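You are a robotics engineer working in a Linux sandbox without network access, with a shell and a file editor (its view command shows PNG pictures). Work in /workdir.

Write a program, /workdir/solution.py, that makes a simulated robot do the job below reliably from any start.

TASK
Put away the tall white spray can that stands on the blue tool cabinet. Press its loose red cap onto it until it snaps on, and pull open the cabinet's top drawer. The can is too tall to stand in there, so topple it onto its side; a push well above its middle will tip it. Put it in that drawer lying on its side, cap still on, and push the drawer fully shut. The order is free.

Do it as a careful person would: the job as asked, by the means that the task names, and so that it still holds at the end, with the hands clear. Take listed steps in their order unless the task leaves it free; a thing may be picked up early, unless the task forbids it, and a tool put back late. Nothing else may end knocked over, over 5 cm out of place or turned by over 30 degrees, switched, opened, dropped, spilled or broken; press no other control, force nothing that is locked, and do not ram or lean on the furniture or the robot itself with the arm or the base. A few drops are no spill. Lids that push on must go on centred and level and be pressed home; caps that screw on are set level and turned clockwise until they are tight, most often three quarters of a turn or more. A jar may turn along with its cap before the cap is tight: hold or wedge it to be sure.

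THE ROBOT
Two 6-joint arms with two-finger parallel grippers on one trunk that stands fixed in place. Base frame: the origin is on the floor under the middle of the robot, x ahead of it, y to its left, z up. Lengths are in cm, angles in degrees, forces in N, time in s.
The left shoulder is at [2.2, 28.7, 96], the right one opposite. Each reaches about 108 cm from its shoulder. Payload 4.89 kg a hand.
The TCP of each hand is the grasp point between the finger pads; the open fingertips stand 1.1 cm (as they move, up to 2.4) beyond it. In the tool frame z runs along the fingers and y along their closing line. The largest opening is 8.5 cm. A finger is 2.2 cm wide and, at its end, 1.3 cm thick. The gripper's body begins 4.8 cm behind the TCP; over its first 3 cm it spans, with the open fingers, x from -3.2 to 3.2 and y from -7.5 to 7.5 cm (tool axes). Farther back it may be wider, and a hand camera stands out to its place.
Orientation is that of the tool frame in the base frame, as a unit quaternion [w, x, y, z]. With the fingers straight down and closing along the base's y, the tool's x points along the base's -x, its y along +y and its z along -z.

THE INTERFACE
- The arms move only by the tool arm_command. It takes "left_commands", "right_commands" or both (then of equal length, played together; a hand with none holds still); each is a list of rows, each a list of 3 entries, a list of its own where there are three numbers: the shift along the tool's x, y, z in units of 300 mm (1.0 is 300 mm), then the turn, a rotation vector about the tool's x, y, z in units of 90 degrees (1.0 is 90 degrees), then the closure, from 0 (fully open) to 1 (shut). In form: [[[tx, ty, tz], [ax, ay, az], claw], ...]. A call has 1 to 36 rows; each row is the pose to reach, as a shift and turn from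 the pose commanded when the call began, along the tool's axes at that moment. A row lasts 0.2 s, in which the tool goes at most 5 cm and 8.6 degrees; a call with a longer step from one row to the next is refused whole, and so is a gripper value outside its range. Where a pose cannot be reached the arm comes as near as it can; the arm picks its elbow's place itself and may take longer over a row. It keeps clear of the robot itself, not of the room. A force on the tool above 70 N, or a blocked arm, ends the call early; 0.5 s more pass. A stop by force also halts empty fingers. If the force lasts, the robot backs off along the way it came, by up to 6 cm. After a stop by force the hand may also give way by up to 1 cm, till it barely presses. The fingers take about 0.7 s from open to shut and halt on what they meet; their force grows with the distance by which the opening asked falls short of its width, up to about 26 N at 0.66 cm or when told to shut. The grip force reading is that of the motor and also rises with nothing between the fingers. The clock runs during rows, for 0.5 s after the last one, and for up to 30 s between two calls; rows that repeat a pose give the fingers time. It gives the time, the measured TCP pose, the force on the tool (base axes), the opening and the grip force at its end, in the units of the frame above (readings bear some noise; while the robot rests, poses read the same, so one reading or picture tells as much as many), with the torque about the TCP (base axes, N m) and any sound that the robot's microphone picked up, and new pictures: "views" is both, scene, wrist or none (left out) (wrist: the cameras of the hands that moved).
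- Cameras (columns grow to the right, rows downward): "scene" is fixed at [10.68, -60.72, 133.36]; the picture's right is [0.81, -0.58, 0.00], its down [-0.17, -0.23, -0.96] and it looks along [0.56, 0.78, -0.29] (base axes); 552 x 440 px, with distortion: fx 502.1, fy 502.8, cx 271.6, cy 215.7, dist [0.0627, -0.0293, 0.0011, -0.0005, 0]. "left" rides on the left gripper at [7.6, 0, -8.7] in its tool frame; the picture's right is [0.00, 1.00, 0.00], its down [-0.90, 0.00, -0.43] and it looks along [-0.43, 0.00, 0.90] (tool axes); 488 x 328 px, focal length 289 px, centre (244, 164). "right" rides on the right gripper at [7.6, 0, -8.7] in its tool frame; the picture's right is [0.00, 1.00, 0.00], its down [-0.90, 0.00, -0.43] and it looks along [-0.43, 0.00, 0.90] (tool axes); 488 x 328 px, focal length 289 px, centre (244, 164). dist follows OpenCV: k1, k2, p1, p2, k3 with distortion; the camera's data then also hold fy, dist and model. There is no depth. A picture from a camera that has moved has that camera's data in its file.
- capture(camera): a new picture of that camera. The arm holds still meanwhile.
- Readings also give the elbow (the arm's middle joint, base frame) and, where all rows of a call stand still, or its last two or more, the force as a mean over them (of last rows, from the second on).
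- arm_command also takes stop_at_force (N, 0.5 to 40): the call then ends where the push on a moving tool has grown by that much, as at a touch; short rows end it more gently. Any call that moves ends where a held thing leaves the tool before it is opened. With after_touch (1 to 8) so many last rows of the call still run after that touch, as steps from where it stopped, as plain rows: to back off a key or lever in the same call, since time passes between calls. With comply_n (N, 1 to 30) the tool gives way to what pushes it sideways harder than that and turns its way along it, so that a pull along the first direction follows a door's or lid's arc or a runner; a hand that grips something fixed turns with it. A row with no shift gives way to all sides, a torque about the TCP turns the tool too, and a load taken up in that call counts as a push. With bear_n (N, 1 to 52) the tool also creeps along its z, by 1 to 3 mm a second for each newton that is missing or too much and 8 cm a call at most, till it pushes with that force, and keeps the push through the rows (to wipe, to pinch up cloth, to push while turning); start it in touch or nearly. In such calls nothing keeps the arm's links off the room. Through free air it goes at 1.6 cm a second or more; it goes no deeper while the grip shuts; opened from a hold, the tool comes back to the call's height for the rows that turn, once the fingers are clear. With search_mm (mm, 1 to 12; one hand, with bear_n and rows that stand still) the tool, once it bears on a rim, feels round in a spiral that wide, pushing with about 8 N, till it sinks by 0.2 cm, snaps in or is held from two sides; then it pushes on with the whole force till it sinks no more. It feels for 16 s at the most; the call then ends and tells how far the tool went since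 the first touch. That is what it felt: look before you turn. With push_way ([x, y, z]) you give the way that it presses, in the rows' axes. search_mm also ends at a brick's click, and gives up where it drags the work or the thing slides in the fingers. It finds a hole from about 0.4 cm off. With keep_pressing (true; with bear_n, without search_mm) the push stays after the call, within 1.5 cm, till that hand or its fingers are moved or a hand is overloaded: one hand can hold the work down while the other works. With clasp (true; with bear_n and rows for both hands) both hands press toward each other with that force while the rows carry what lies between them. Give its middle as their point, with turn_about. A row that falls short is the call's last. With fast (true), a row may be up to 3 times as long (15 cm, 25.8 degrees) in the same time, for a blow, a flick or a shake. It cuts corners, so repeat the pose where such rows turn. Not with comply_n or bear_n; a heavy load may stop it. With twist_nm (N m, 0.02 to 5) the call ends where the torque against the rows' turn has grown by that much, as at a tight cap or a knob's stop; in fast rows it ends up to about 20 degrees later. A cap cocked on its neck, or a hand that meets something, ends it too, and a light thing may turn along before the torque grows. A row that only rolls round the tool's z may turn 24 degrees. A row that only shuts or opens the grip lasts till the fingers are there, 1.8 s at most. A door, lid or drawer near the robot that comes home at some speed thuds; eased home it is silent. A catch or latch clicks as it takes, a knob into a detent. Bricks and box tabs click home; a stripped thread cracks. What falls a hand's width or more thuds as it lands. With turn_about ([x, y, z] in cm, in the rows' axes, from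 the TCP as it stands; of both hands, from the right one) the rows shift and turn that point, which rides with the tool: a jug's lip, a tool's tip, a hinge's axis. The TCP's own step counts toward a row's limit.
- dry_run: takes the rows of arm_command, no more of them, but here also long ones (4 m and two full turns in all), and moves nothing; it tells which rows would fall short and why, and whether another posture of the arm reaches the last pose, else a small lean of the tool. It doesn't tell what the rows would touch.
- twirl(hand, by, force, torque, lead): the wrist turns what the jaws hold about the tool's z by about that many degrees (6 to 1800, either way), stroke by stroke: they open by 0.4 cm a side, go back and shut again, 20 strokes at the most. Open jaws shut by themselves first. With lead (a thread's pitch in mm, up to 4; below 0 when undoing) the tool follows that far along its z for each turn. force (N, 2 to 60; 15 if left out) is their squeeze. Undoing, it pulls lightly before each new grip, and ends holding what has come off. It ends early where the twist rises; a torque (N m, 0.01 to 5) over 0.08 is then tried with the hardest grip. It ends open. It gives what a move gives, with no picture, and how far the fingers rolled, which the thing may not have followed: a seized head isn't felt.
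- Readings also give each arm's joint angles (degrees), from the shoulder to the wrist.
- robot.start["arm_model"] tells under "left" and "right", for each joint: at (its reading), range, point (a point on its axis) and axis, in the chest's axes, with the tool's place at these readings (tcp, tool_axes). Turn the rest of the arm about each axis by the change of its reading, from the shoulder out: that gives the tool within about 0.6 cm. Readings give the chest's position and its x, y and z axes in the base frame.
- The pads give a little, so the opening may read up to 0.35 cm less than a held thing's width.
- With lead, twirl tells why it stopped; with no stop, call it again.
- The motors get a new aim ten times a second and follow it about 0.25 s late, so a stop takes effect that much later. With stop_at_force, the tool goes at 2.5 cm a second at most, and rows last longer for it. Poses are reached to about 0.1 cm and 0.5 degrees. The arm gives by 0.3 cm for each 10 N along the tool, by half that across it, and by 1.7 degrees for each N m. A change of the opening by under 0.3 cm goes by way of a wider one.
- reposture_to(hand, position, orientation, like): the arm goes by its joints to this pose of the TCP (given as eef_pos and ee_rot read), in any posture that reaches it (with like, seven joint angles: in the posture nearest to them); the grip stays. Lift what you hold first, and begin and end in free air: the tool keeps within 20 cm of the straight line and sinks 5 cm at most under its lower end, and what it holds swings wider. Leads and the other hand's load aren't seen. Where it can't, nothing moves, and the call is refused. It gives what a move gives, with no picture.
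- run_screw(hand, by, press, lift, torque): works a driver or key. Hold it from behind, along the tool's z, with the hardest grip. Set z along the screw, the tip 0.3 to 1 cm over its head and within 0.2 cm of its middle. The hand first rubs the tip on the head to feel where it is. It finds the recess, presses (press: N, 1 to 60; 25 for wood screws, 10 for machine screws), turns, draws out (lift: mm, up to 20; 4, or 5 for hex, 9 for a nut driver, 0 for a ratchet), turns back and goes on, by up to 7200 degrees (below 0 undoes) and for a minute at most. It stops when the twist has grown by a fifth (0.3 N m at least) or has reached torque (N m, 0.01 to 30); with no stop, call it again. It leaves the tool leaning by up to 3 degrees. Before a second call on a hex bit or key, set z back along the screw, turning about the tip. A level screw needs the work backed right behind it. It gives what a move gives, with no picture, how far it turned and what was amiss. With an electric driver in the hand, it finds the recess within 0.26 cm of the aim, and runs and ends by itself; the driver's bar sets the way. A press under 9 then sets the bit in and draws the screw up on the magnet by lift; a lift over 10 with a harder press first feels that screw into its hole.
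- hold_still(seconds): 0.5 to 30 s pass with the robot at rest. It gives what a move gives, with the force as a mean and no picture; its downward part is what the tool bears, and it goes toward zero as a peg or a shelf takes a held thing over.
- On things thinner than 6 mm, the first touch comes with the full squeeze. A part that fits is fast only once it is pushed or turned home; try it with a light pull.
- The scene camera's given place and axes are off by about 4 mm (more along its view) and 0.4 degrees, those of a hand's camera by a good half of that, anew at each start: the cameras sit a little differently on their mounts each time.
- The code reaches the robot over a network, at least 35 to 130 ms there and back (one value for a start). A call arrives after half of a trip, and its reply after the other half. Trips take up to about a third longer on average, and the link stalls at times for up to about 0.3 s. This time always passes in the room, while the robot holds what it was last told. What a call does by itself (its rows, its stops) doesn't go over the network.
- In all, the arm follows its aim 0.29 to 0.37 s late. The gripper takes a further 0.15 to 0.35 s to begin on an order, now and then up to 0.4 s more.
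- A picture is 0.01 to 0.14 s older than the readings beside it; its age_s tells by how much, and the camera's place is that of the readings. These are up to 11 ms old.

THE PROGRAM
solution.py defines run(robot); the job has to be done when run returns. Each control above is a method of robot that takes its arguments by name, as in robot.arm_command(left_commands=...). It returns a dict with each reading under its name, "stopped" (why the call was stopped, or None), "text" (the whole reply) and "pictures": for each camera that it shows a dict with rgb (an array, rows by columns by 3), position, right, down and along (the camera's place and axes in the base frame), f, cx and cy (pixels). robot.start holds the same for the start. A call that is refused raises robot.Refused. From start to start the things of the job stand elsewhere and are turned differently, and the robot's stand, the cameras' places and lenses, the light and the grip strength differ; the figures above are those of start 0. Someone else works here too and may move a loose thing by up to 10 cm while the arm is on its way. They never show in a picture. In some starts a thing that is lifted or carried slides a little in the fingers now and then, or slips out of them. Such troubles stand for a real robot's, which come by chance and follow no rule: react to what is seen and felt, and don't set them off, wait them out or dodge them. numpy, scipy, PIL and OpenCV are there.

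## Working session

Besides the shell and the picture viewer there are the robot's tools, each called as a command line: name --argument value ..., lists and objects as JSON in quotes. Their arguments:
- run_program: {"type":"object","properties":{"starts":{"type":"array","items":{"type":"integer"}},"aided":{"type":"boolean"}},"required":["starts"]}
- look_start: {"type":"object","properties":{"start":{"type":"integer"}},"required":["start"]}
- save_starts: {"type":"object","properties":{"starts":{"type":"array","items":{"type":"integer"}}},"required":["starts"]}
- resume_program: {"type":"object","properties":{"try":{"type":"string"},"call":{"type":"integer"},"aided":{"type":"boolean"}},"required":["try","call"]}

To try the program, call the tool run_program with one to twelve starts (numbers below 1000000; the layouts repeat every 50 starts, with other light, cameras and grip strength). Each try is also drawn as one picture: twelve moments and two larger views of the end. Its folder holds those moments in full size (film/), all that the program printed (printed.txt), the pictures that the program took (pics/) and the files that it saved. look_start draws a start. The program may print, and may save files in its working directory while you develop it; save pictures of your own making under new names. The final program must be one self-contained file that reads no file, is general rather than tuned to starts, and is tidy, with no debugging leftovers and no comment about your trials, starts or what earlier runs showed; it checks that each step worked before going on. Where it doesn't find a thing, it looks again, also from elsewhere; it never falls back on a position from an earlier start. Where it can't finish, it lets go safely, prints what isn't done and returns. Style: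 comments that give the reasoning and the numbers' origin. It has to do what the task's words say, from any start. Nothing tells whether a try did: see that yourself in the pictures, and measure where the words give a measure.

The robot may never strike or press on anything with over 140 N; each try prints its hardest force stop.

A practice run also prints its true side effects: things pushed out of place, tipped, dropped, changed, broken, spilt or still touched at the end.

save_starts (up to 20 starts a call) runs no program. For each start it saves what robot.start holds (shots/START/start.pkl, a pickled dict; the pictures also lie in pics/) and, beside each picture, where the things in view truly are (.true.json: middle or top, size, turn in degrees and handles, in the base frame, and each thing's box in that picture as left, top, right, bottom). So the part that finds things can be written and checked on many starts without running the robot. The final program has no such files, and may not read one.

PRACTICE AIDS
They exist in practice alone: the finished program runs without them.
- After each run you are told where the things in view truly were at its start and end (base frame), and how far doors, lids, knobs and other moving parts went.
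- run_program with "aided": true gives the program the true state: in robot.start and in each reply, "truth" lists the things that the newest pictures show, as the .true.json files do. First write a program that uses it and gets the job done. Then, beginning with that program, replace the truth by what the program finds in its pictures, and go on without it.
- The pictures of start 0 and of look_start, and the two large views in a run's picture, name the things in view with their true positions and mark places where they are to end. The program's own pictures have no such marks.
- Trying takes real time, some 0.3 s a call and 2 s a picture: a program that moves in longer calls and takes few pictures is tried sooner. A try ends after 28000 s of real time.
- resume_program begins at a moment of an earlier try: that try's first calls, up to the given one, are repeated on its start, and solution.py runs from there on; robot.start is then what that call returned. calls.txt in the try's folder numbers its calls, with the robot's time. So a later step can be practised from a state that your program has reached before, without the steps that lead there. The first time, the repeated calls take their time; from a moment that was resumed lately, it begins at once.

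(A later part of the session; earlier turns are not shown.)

View /tmp/final_drawer.png

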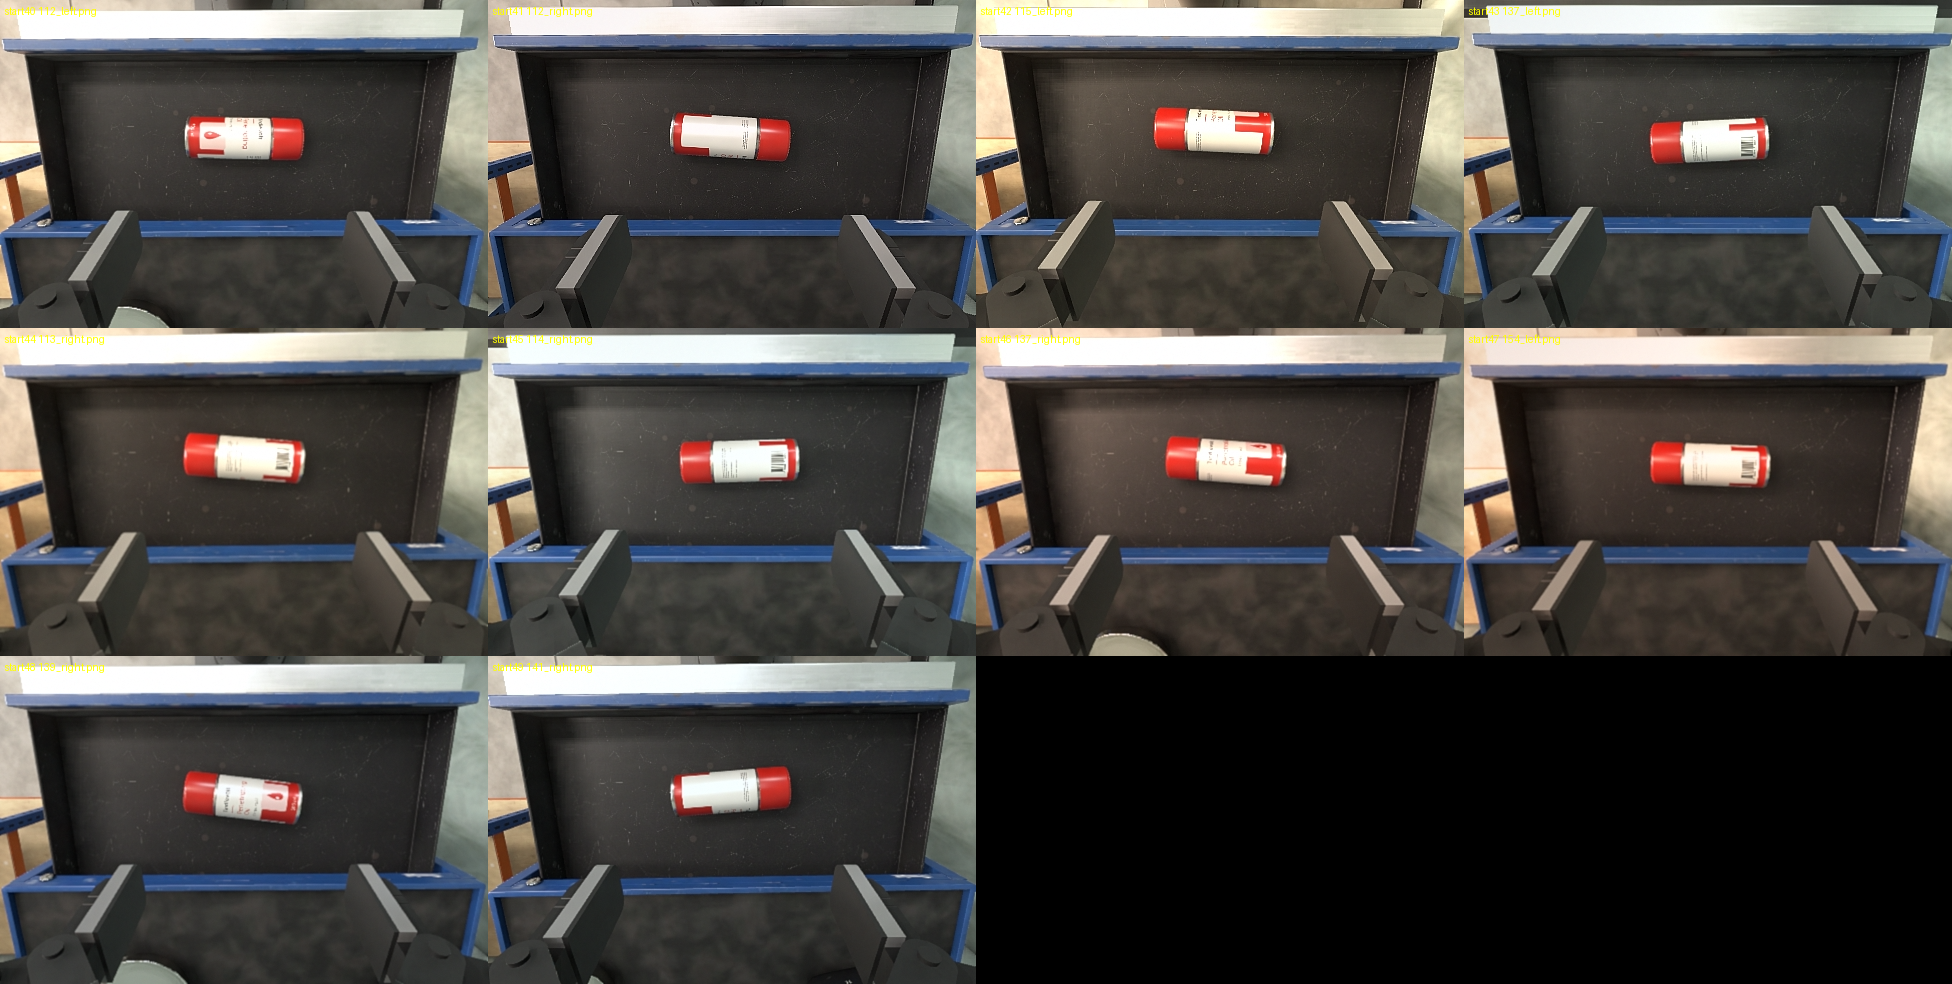

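run_program --starts '[5303,7119,12428,20931,33336,48207,60594,71847,85222,99914]' --aided false

```text
start 5303: the program ran to its end; ended at 222 s after 104 calls; force stops 0; side effects: none; picture: runs/050_start5303/film.png
truly, at the start (base frame, cm): penetrating oil can middle [60.7, -23.8, 104.1], turned -30.0 degrees; top tool cabinet drawer middle [66.5, -3.0, 87.2], slid to 0.0 (shut 0.0, open 37.5); lid middle [76.3, 18.0, 117.5], turned -78.0 degrees; lid middle [65.9, -11.0, 98.3], turned 90.0 degrees; motor oil bottle middle [76.3, 18.0, 107.1], turned -78.0 degrees
truly, at the end (base frame, cm): penetrating oil can middle [67.9, -3.3, 88.5], turned -4.0 degrees; top tool cabinet drawer middle [66.5, -3.0, 87.2], slid to -0.0 (shut 0.0, open 37.5); lid middle [76.3, 18.0, 117.5], turned -78.0 degrees
truly, parts that move: top tool cabinet drawer slides from 0 (shut) to 375 (open) mm: 0 at the start, 0 to 259.6 on the way, -0 at the end; second tool cabinet drawer slides from 0 (shut) to 375 (open) mm: 0 at the start, 0 to 0 on the way, 0 at the end; third tool cabinet drawer slides from 0 (shut) to 375 (open) mm: 0 at the start, 0 to 0 on the way, 0 at the end; fourth tool cabinet drawer slides from 0 (shut) to 375 (open) mm: 0 at the start, 0 to 0 on the way, 0 at the end
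The drawer is open by 26 cm.
The cap is snapped on.
The can is pushed over.
The can lies in the drawer with its cap on.
The drawer is shut.
The can is put away.

start 7119: the program ran to its end; ended at 248 s after 109 calls; force stops 0; side effects: none; picture: runs/050_start7119/film.png
truly, at the start (base frame, cm): penetrating oil can middle [67.2, 23.0, 104.1], turned 13.0 degrees; top tool cabinet drawer middle [66.5, 2.0, 87.2], slid to 0.0 (shut 0.0, open 37.5); lid middle [80.4, 23.0, 117.5], turned -78.0 degrees; motor oil bottle middle [80.4, 23.0, 107.1], turned -78.0 degrees; lid middle [70.0, -6.0, 98.3], turned 90.0 degrees; steel parts dish middle [80.4, -18.0, 98.1], turned -90.0 degrees
truly, at the end (base frame, cm): top tool cabinet drawer middle [66.5, 2.0, 87.2], slid to -0.0 (shut 0.0, open 37.5)
truly, parts that move: top tool cabinet drawer slides from 0 (shut) to 375 (open) mm: 0 at the start, 0 to 259.3 on the way, -0 at the end; second tool cabinet drawer slides from 0 (shut) to 375 (open) mm: 0 at the start, 0 to 0 on the way, 0 at the end; third tool cabinet drawer slides from 0 (shut) to 375 (open) mm: 0 at the start, 0 to 0 on the way, 0 at the end; fourth tool cabinet drawer slides from 0 (shut) to 375 (open) mm: 0 at the start, 0 to 0 on the way, 0 at the end
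The drawer is open by 26 cm.
The cap is snapped on.
The can is pushed over.
The can lies in the drawer with its cap on.
The drawer is shut.
The can is put away.

start 12428: the program ran to its end; ended at 358 s after 146 calls; force stops 0; side effects: none; picture: runs/050_start12428/film.png
truly, at the start (base frame, cm): penetrating oil can middle [85.6, 0.1, 104.1], turned 143.0 degrees; top tool cabinet drawer middle [61.5, 2.0, 87.2], slid to 0.0 (shut 0.0, open 37.5); lid middle [72.5, -6.0, 98.3], turned 90.0 degrees
truly, at the end (base frame, cm): top tool cabinet drawer middle [61.5, 2.0, 87.2], slid to -0.0 (shut 0.0, open 37.5)
truly, parts that move: top tool cabinet drawer slides from 0 (shut) to 375 (open) mm: 0 at the start, 0 to 257.2 on the way, -0 at the end; second tool cabinet drawer slides from 0 (shut) to 375 (open) mm: 0 at the start, 0 to 0 on the way, 0 at the end; third tool cabinet drawer slides from 0 (shut) to 375 (open) mm: 0 at the start, 0 to 0 on the way, 0 at the end; fourth tool cabinet drawer slides from 0 (shut) to 375 (open) mm: 0 at the start, 0 to 0 on the way, 0 at the end
The drawer is open by 26 cm.
The can is moved to a place with more room.
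The cap is snapped on.
The can is pushed over.
The can lies in the drawer with its cap on.
The drawer is shut.
The can is put away.

start 20931: the program ran to its end; ended at 234 s after 104 calls; force stops 0; side effects: none; picture: runs/050_start20931/film.png
truly, at the start (base frame, cm): penetrating oil can middle [53.3, 6.2, 104.1], turned 103.0 degrees; top tool cabinet drawer middle [61.5, -3.0, 87.2], slid to 0.0 (shut 0.0, open 37.5); lid middle [74.6, 18.0, 117.5], turned -78.0 degrees; lid middle [64.2, -11.0, 98.3], turned 90.0 degrees
truly, at the end (base frame, cm): top tool cabinet drawer middle [61.5, -3.0, 87.2], slid to -0.0 (shut 0.0, open 37.5); lid middle [74.6, 18.0, 117.5], turned -78.0 degrees
truly, parts that move: top tool cabinet drawer slides from 0 (shut) to 375 (open) mm: 0 at the start, 0 to 258.2 on the way, -0 at the end; second tool cabinet drawer slides from 0 (shut) to 375 (open) mm: 0 at the start, 0 to 0 on the way, 0 at the end; third tool cabinet drawer slides from 0 (shut) to 375 (open) mm: 0 at the start, 0 to 0 on the way, 0 at the end; fourth tool cabinet drawer slides from 0 (shut) to 375 (open) mm: 0 at the start, 0 to 0 on the way, 0 at the end
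The drawer is open by 26 cm.
The cap is snapped on.
The can is pushed over.
The can lies in the drawer with its cap on.
The drawer is shut.
The can is put away.

start 33336: the program ran to its end; ended at 242 s after 106 calls; force stops 0; side effects: none; picture: runs/050_start33336/film.png
truly, at the start (base frame, cm): penetrating oil can middle [66.3, -5.1, 104.1], turned -169.0 degrees; top tool cabinet drawer middle [61.5, 7.0, 87.2], slid to 0.0 (shut 0.0, open 37.5); lid middle [55.0, -8.7, 98.3], turned 90.0 degrees; lid middle [65.4, 20.3, 117.5], turned -78.0 degrees; steel parts dish middle [65.4, -20.7, 98.1], turned -90.0 degrees; motor oil bottle middle [65.4, 20.3, 107.1], turned -78.0 degrees
truly, at the end (base frame, cm): top tool cabinet drawer middle [61.5, 7.0, 87.2], slid to -0.0 (shut 0.0, open 37.5); lid middle [65.4, 20.3, 117.5], turned -78.0 degrees; motor oil bottle middle [65.4, 20.3, 107.1], turned -78.0 degrees
truly, parts that move: top tool cabinet drawer slides from 0 (shut) to 375 (open) mm: 0 at the start, 0 to 259.1 on the way, -0 at the end; second tool cabinet drawer slides from 0 (shut) to 375 (open) mm: 0 at the start, 0 to 0 on the way, 0 at the end; third tool cabinet drawer slides from 0 (shut) to 375 (open) mm: 0 at the start, 0 to 0 on the way, 0 at the end; fourth tool cabinet drawer slides from 0 (shut) to 375 (open) mm: 0 at the start, 0 to 0 on the way, 0 at the end
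The drawer is open by 26 cm.
The cap is snapped on.
The can is pushed over.
The can lies in the drawer with its cap on.
The drawer is shut.
The can is put away.

start 48207: the program ran to its end; ended at 229 s after 105 calls; force stops 0; side effects: none; picture: runs/050_start48207/film.png
truly, at the start (base frame, cm): penetrating oil can middle [61.6, 9.6, 104.1], turned -135.0 degrees; top tool cabinet drawer middle [66.5, 2.0, 87.2], slid to 0.0 (shut 0.0, open 37.5); lid middle [83.3, 23.0, 117.5], turned -78.0 degrees; motor oil bottle middle [83.3, 23.0, 107.1], turned -78.0 degrees
truly, at the end (base frame, cm): penetrating oil can middle [68.6, 2.6, 88.5], turned 174.0 degrees; top tool cabinet drawer middle [66.5, 2.0, 87.2], slid to -0.0 (shut 0.0, open 37.5)
truly, parts that move: top tool cabinet drawer slides from 0 (shut) to 375 (open) mm: 0 at the start, 0 to 257.9 on the way, -0 at the end; second tool cabinet drawer slides from 0 (shut) to 375 (open) mm: 0 at the start, 0 to 0 on the way, 0 at the end; third tool cabinet drawer slides from 0 (shut) to 375 (open) mm: 0 at the start, 0 to 0 on the way, 0 at the end; fourth tool cabinet drawer slides from 0 (shut) to 375 (open) mm: 0 at the start, 0 to 0 on the way, 0 at the end
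The drawer is open by 26 cm.
The cap is snapped on.
The can is pushed over.
The can lies in the drawer with its cap on.
The drawer is shut.
The can is put away.

start 60594: the program ran to its end; ended at 274 s after 127 calls; force stops 0; side effects: none; picture: runs/050_start60594/film.png
truly, at the start (base frame, cm): penetrating oil can middle [66.1, 6.0, 104.1], turned 132.0 degrees; top tool cabinet drawer middle [66.5, 2.0, 87.2], slid to 0.0 (shut 0.0, open 37.5); lid middle [65.5, -6.0, 98.3], turned 90.0 degrees; lid middle [75.9, 23.0, 117.5], turned -78.0 degrees; steel parts dish middle [75.9, -18.0, 98.1], turned -90.0 degrees
truly, at the end (base frame, cm): top tool cabinet drawer middle [66.5, 2.0, 87.2], slid to -0.0 (shut 0.0, open 37.5); lid middle [75.9, 23.0, 117.5], turned -78.0 degrees
truly, parts that move: top tool cabinet drawer slides from 0 (shut) to 375 (open) mm: 0 at the start, 0 to 258.6 on the way, -0 at the end; second tool cabinet drawer slides from 0 (shut) to 375 (open) mm: 0 at the start, 0 to 0 on the way, 0 at the end; third tool cabinet drawer slides from 0 (shut) to 375 (open) mm: 0 at the start, 0 to 0 on the way, 0 at the end; fourth tool cabinet drawer slides from 0 (shut) to 375 (open) mm: 0 at the start, 0 to 0 on the way, 0 at the end
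The drawer is open by 26 cm.
Setback: the load has slipped out of the fingers
The cap is snapped on.
The can is pushed over.
The can lies in the drawer with its cap on.
The drawer is shut.
The can is put away.

start 71847: the program ran to its end; ended at 282 s after 126 calls; force stops 0; side effects: none; picture: runs/050_start71847/film.png
truly, at the start (base frame, cm): penetrating oil can middle [82.4, 23.3, 104.1], turned 54.0 degrees; top tool cabinet drawer middle [71.5, 7.0, 87.2], slid to 0.0 (shut 0.0, open 37.5); lid middle [93.7, 28.0, 117.5], turned -78.0 degrees
truly, at the end (base frame, cm): top tool cabinet drawer middle [71.5, 7.0, 87.2], slid to -0.0 (shut 0.0, open 37.5)
truly, parts that move: top tool cabinet drawer slides from 0 (shut) to 375 (open) mm: 0 at the start, 0 to 259.2 on the way, -0 at the end; second tool cabinet drawer slides from 0 (shut) to 375 (open) mm: 0 at the start, 0 to 0 on the way, 0 at the end; third tool cabinet drawer slides from 0 (shut) to 375 (open) mm: 0 at the start, 0 to 0 on the way, 0 at the end; fourth tool cabinet drawer slides from 0 (shut) to 375 (open) mm: 0 at the start, 0 to 0 on the way, 0 at the end
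The drawer is open by 26 cm.
The can is moved to a place with more room.
The cap is snapped on.
The can is pushed over.
The can lies in the drawer with its cap on.
The drawer is shut.
The can is put away.

start 85222: the program ran to its end; ended at 236 s after 106 calls; force stops 0; side effects: none; picture: runs/050_start85222/film.png
truly, at the start (base frame, cm): penetrating oil can middle [72.8, 14.1, 104.1], turned 153.0 degrees; top tool cabinet drawer middle [71.5, 7.0, 87.2], slid to 0.0 (shut 0.0, open 37.5); lid middle [83.8, 28.0, 117.5], turned -78.0 degrees
truly, at the end (base frame, cm): penetrating oil can middle [73.5, 7.8, 88.5], turned 173.0 degrees; top tool cabinet drawer middle [71.5, 7.0, 87.2], slid to -0.0 (shut 0.0, open 37.5)
truly, parts that move: top tool cabinet drawer slides from 0 (shut) to 375 (open) mm: 0 at the start, 0 to 257.7 on the way, -0 at the end; second tool cabinet drawer slides from 0 (shut) to 375 (open) mm: 0 at the start, 0 to 0 on the way, 0 at the end; third tool cabinet drawer slides from 0 (shut) to 375 (open) mm: 0 at the start, 0 to 0 on the way, 0 at the end; fourth tool cabinet drawer slides from 0 (shut) to 375 (open) mm: 0 at the start, 0 to 0 on the way, 0 at the end
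The drawer is open by 26 cm.
The cap is snapped on.
The can is pushed over.
The can lies in the drawer with its cap on.
The drawer is shut.
The can is put away.

start 99914: the program ran to its end; ended at 295 s after 126 calls; force stops 0; side effects: none; picture: runs/050_start99914/film.png
truly, at the start (base frame, cm): penetrating oil can middle [84.9, 11.2, 104.1], turned -98.0 degrees; top tool cabinet drawer middle [66.5, 2.0, 87.2], slid to 0.0 (shut 0.0, open 37.5); lid middle [64.0, -6.0, 98.3], turned 90.0 degrees; lid middle [74.4, 23.0, 117.5], turned -78.0 degrees
truly, at the end (base frame, cm): penetrating oil can middle [68.4, 3.4, 88.5], turned 177.0 degrees; top tool cabinet drawer middle [66.5, 2.0, 87.2], slid to -0.0 (shut 0.0, open 37.5); lid middle [74.4, 23.0, 117.5], turned -78.0 degrees
truly, parts that move: top tool cabinet drawer slides from 0 (shut) to 375 (open) mm: 0 at the start, 0 to 260.4 on the way, -0 at the end; second tool cabinet drawer slides from 0 (shut) to 375 (open) mm: 0 at the start, 0 to 0 on the way, 0 at the end; third tool cabinet drawer slides from 0 (shut) to 375 (open) mm: 0 at the start, 0 to 0 on the way, 0 at the end; fourth tool cabinet drawer slides from 0 (shut) to 375 (open) mm: 0 at the start, 0 to 0 on the way, 0 at the end
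The drawer is open by 26 cm.
The can is moved to a place with more room.
The cap is snapped on.
The can is pushed over.
The can lies in the drawer with its cap on.
The drawer is shut.
The can is put away.
```

```bash
cd /workdir; grep -n -i -E "#.*(start [0-9]|trial|earlier run|runs? show|debug|todo|seen in)" solution.py; sed -n '/^class Job/,$p' solution.py | tail -150
```

```text
355:    # Counting part of what is hidden as a miss favours poses that are seen in full.
        arm.move([(above, tool)] * 4)       # the fingers close before they go down
        blocked = arm.move([(start, tool)], 1.0, touch=5) or arm.move([(end, tool)], 0.5, touch=8)
        if blocked:
            raise Setback("the push met more resistance than the can offers")
        self.plan.things.remove(can)
        arm.shift(3 * UP)
        print("The can is pushed over.")

    def stow(self):
        cabinet, can = self.cabinet, self.can
        goals, costs = [], []
        # Along the drawer's front the can has room, and lands flat should it slip at the edge.
        for across, yaw in product((0, -6, 6, -12, 12), (90, -90)):
            spot = drawer_middle(cabinet) + across * cabinet.axes[:, 1] - RADIUS * UP
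            goals.append(resting(CAPPED, spot, cabinet.yaw + yaw))
            costs.append((abs(across) + np.linalg.norm(spot - can.spot)) / 40)
        rise = MAT_Z - DRAWER_Z + lift_of(can)
        carry = self.plan.carry(can, lying_grips(can), goals, costs, rise=rise)
        if carry is None:
            self.roll_clear(can)
            return
        self.carry(can, carry)
        can = find_can([self.check_drawer(carry.arm)], drawer_spots(cabinet, 1.3))
        self.stowed = can.shape is CAPPED and can.lying and can.score > SURE and self.snapped
        if not self.stowed:
            raise Setback("the can is not seen lying in the drawer with its cap on")
        print("The can lies in the drawer with its cap on.")

    def shut_drawer(self):
        """Push on the handle with the shut fingers until the drawer stands against its stop."""
        cabinet, options = self.cabinet, []
        inward = cabinet.axes[:, 0]
        choices = list(product((-12, -6, 0, 6, 12), (10, 20, 30)))
        tools = np.array([tool_axes(cabinet.yaw, tilt) for _, tilt in choices])
        # The fingertips' leading edge meets the middle of the lip.
        edges = tip_reach(0) * tools[..., 2] - 1.1 * tools[..., 0]
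        ends = cabinet.place(LIP_U, np.array([v for v, _ in choices]), LIP_Z - 0.2) - edges
        starts = ends - (cabinet.drawn + 3.0) * inward
        costs = np.array([abs(v) / 20 + tilt / 40 for v, tilt in choices])
        shut = Cabinet(cabinet.origin, cabinet.yaw)
        stations = (starts + 8 * UP, starts, (starts + ends) / 2, ends - 3 * inward)
        stages = [(tcps, tools) for tcps in stations]
        for arm in self.arms:
            scores = self.plan.rate(arm, stages, 0.0, cabinet=shut) - costs
            options.append((scores.max(), arm, scores.argmax()))
        score, arm, k = max(options, key=lambda option: option[0])
        if score == -np.inf:
            raise Setback("neither hand can push the drawer")
        arm.width = 0.0
        self.travel(arm, (starts[k] + 8 * UP, tools[k]))
        if arm.move([(starts[k], tools[k])], 1.0, touch=6):
            raise Setback("the fingers met something in front of the drawer")
        # The drawer runs at under 4 N and draws itself in over the last 1.5 cm.
        touched = arm.move([(ends[k] + 1.5 * inward, tools[k])], 1.0, touch=12)
        cabinet.drawn = max((ends[k] - arm.pose[0]) @ inward, 0.0)
        arm.shift(-4 * inward, 2.0)
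        arm.shift(8 * UP)
        self.check_drawer(arm)
        self.shut = self.stowed = touched and cabinet.drawn < 1.0 and self.snapped
        if not self.snapped:
            raise Setback("the cap was heard to pop off in the drawer")
        if not self.shut:
            raise Setback(f"the drawer still stands out by {cabinet.drawn:.1f} cm")
        print("The drawer is shut.")

    def next_step(self):
        """Look at how things stand and do what is next.

        The drawer is opened first: it then catches whatever falls over the cabinet's front.
        """
        if self.cabinet is None:
            self.locate_cabinet()
        for arm in self.arms:
            self.go_home(arm)
        if self.stowed:
            return self.shut_drawer()
        if self.cabinet.drawn < LEAST_DRAWN:
            return self.open_drawer()
        self.survey()
        can = self.can
        if can is None:
            raise Setback("the can is not found")
        if can.shape is BARE:
            if self.cap is None:
                raise Setback("the cap is not found")
            self.sounds.clear()
            self.inspect_cap()
        if can.upright and can.in_drawer:
            self.move_over(can, *self.roomy_spots(can))
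        elif can.shape is CAPPED and can.lying and not self.snapped:
            self.pull_cap_off()
        elif can.shape is CAPPED and can.lying:
            self.stowed = can.in_drawer
            if not self.stowed:
                self.stow()
        elif can.shape is CAPPED and self.snapped:
            self.topple()
        elif can.shape is CAPPED:
            self.press_cap(self.arms)
        elif can.lying:
            self.turn_up(can)
        elif not self.cap.upright:
            self.turn_up(self.cap)
        else:
            self.seat_cap()

    def let_go(self, arm):
        """After a setback: put a load back where it came from, and back the hand out."""
        if arm.load is not None and arm.source and self.attempt(self.set_down, arm, arm.source):
            return
        if arm.load is not None:
            # Straight down, then, onto whatever is there.
            arm.shift((DRAWER_Z + 2.5 - arm.aim[0][2]) * UP, 0.5, touch=4)
            self.release(arm)
        elif arm.pose[0][2] < MAT_Z + CAN_HEIGHT and not arm.flipped:
            if arm.width == GRIP:
                arm.jaws(OPEN)
            arm.shift(-5 * arm.aim[1][:, 2], 2.0)

    def attempt(self, action, *arguments):
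        """Tell whether the action went without a setback."""
        try:
            action(*arguments)
        except (Setback, self.robot.Refused) as trouble:
            print("Setback:", trouble)
            return False
        return True

    def left_to_do(self):
        steps = (("snapping the cap on", self.snapped),
                 ("laying the can in the drawer", self.stowed), ("shutting the drawer", self.shut))
        return [step for step, done in steps if not done]


def run(robot):
    job = Job(robot)
    setbacks = 0
    # Without mishaps the job takes five to seven steps; a dropped thing adds a few each time.
    for _ in range(40):
        if not job.attempt(job.next_step):
            setbacks += 1
            for arm in job.arms:
                job.attempt(job.let_go, arm)
        if job.shut or setbacks >= 12:
            break
    for arm in job.arms:
        if arm.home is not None:
            job.attempt(job.go_home, arm)
    undone = job.left_to_do()
    print("Not done: " + ", ".join(undone) + "." if undone else "The can is put away.")
```

```bash
cd /workdir; python3 - <<'E'
import glob
from PIL import Image, ImageDraw
ds=sorted(glob.glob('runs/050_start*'))
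W,H=488,328
im=Image.new('RGB',(W*4,H*3))
for i,d in enumerate(ds):
    ps=sorted(p for p in glob.glob(d+'/pics/*.png'))
    p=ps[-2]
    a=Image.open(p).convert('RGB'); ImageDraw.Draw(a).text((5,5),d.split('_')[-1]+' '+p.split('/')[-1],fill=(255,255,0))
    im.paste(a,((i%4)*W,(i//4)*H))
im.save('/tmp/final_drawer2.png')
E
cmp solution.py runs/050_start5303/solution.py && cmp solution.py runs/048_start40/solution.py && echo same; cat runs/047_start217/printed.txt
```

```text
same
The drawer is open by 26 cm.
The cap is snapped on.
The can is pushed over.
The can lies in the drawer with its cap on.
The drawer is shut.
The can is put away.
```

View /tmp/final_drawer2.png

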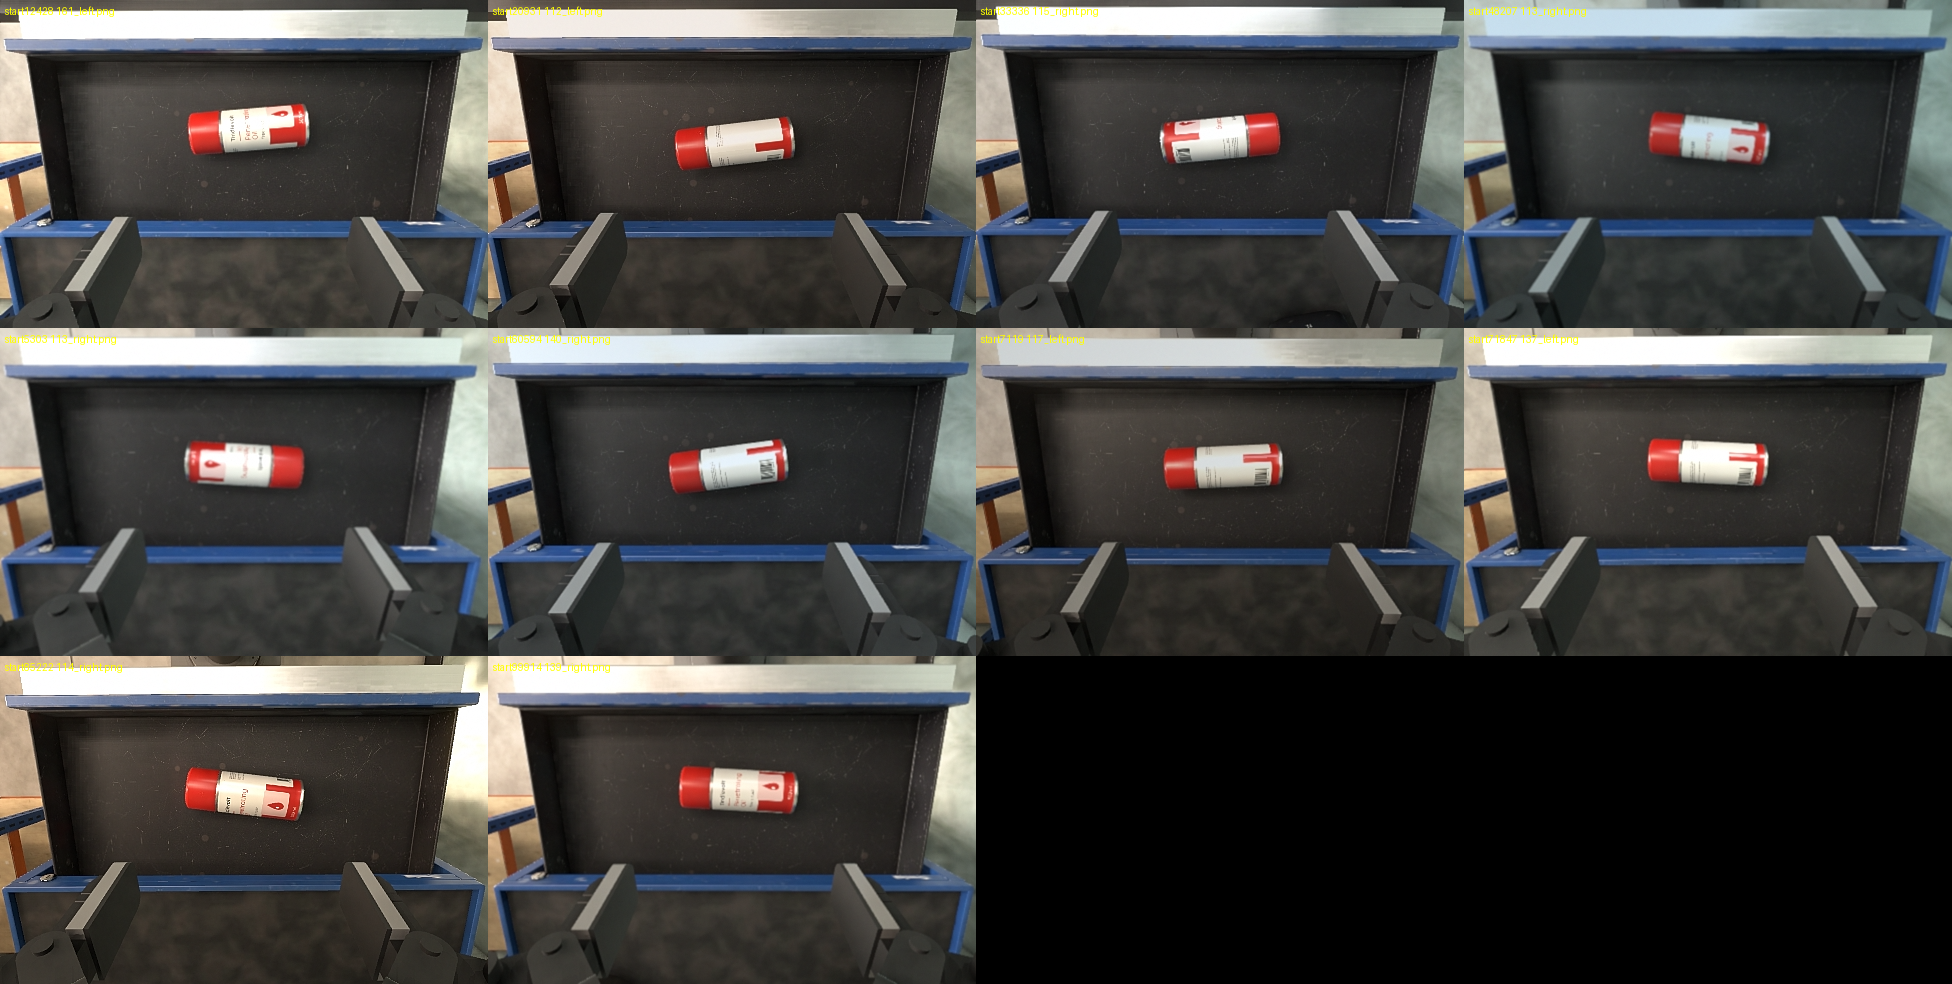

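View /workdir/runs/050_start60594/film.png

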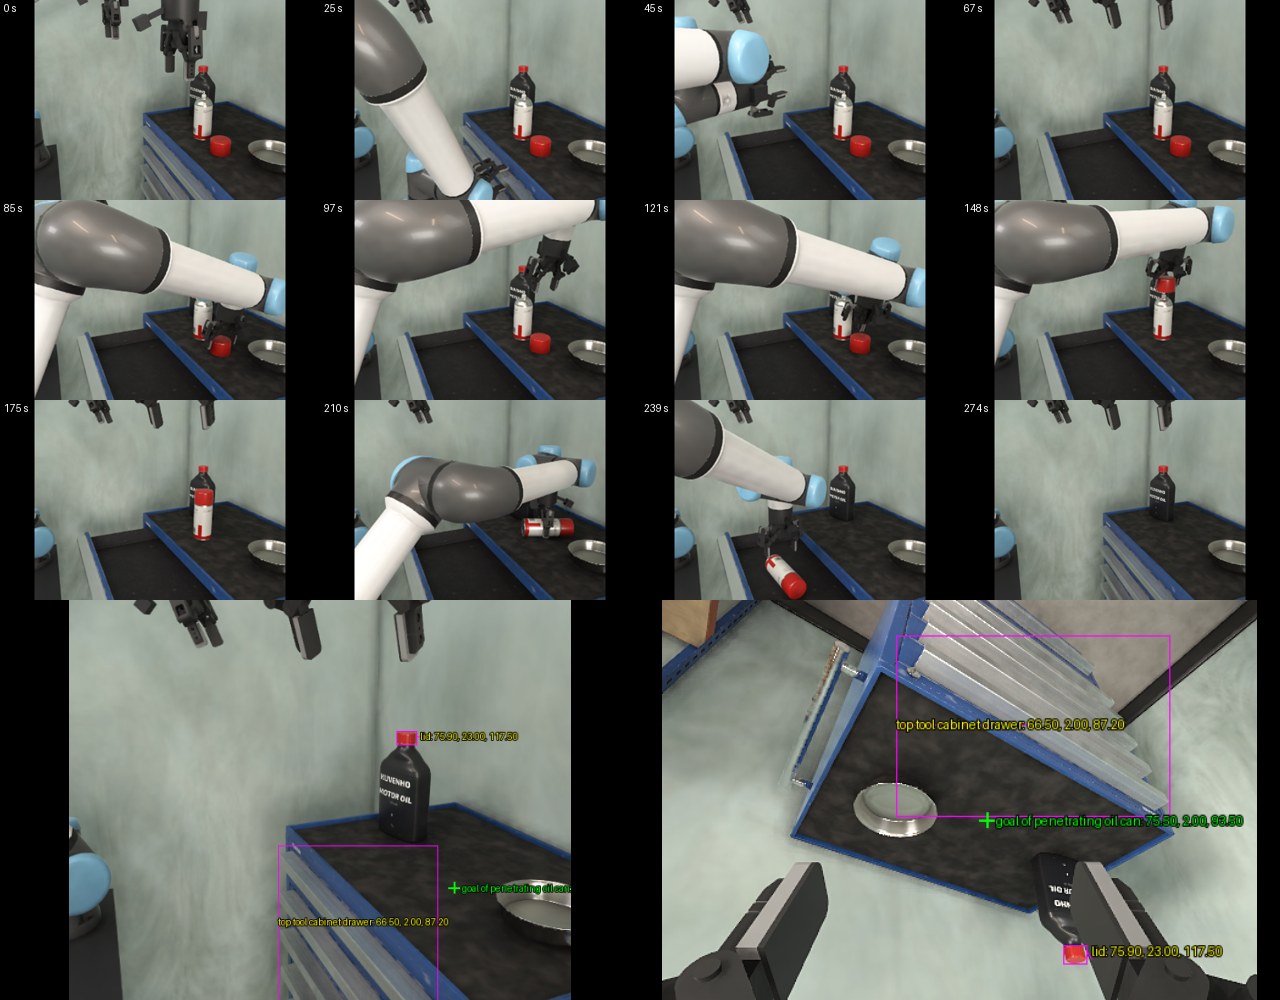

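View /workdir/runs/050_start12428/film.png

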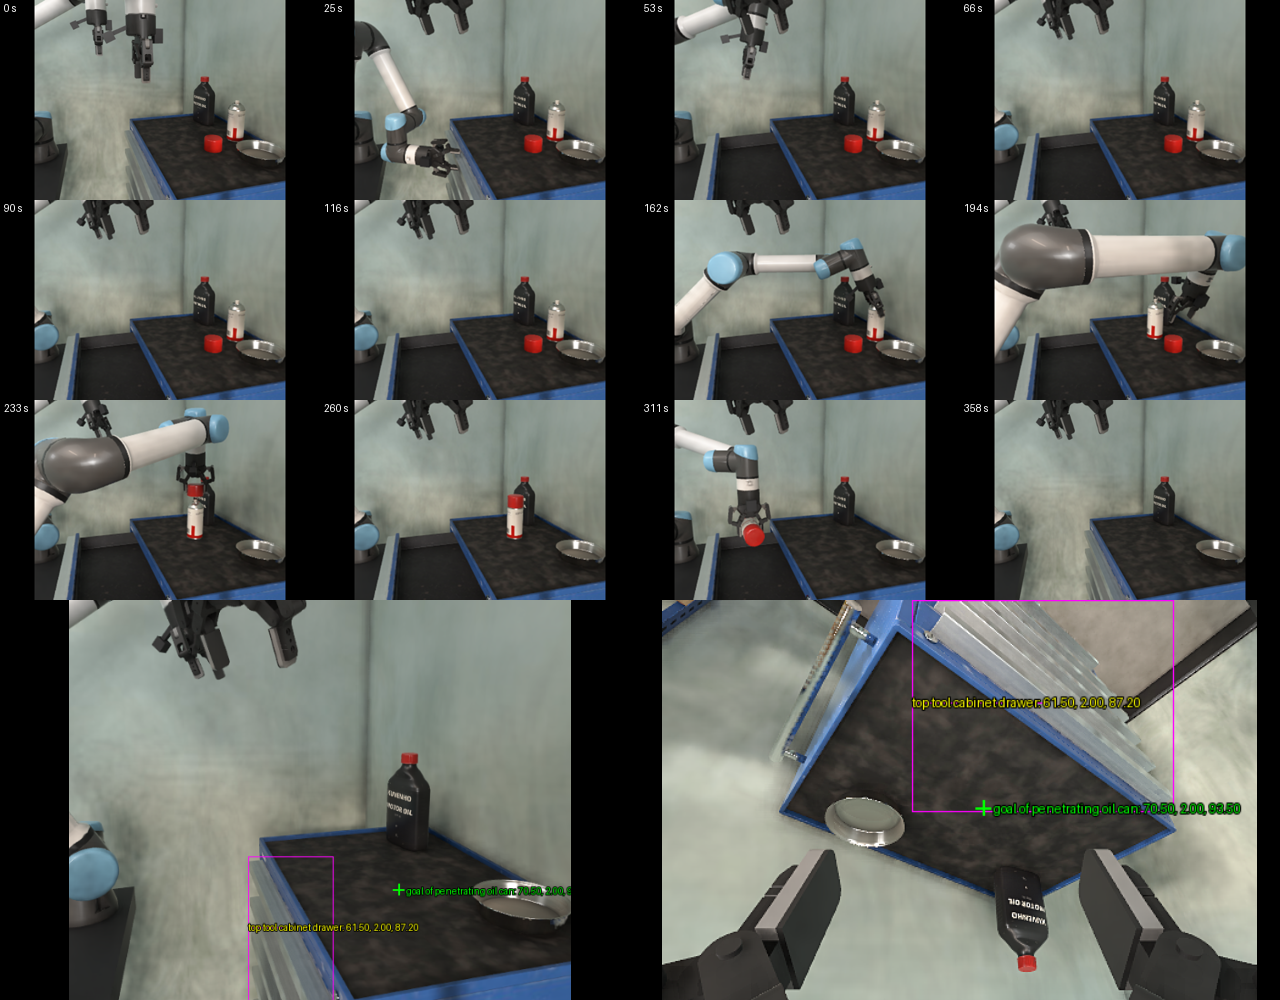

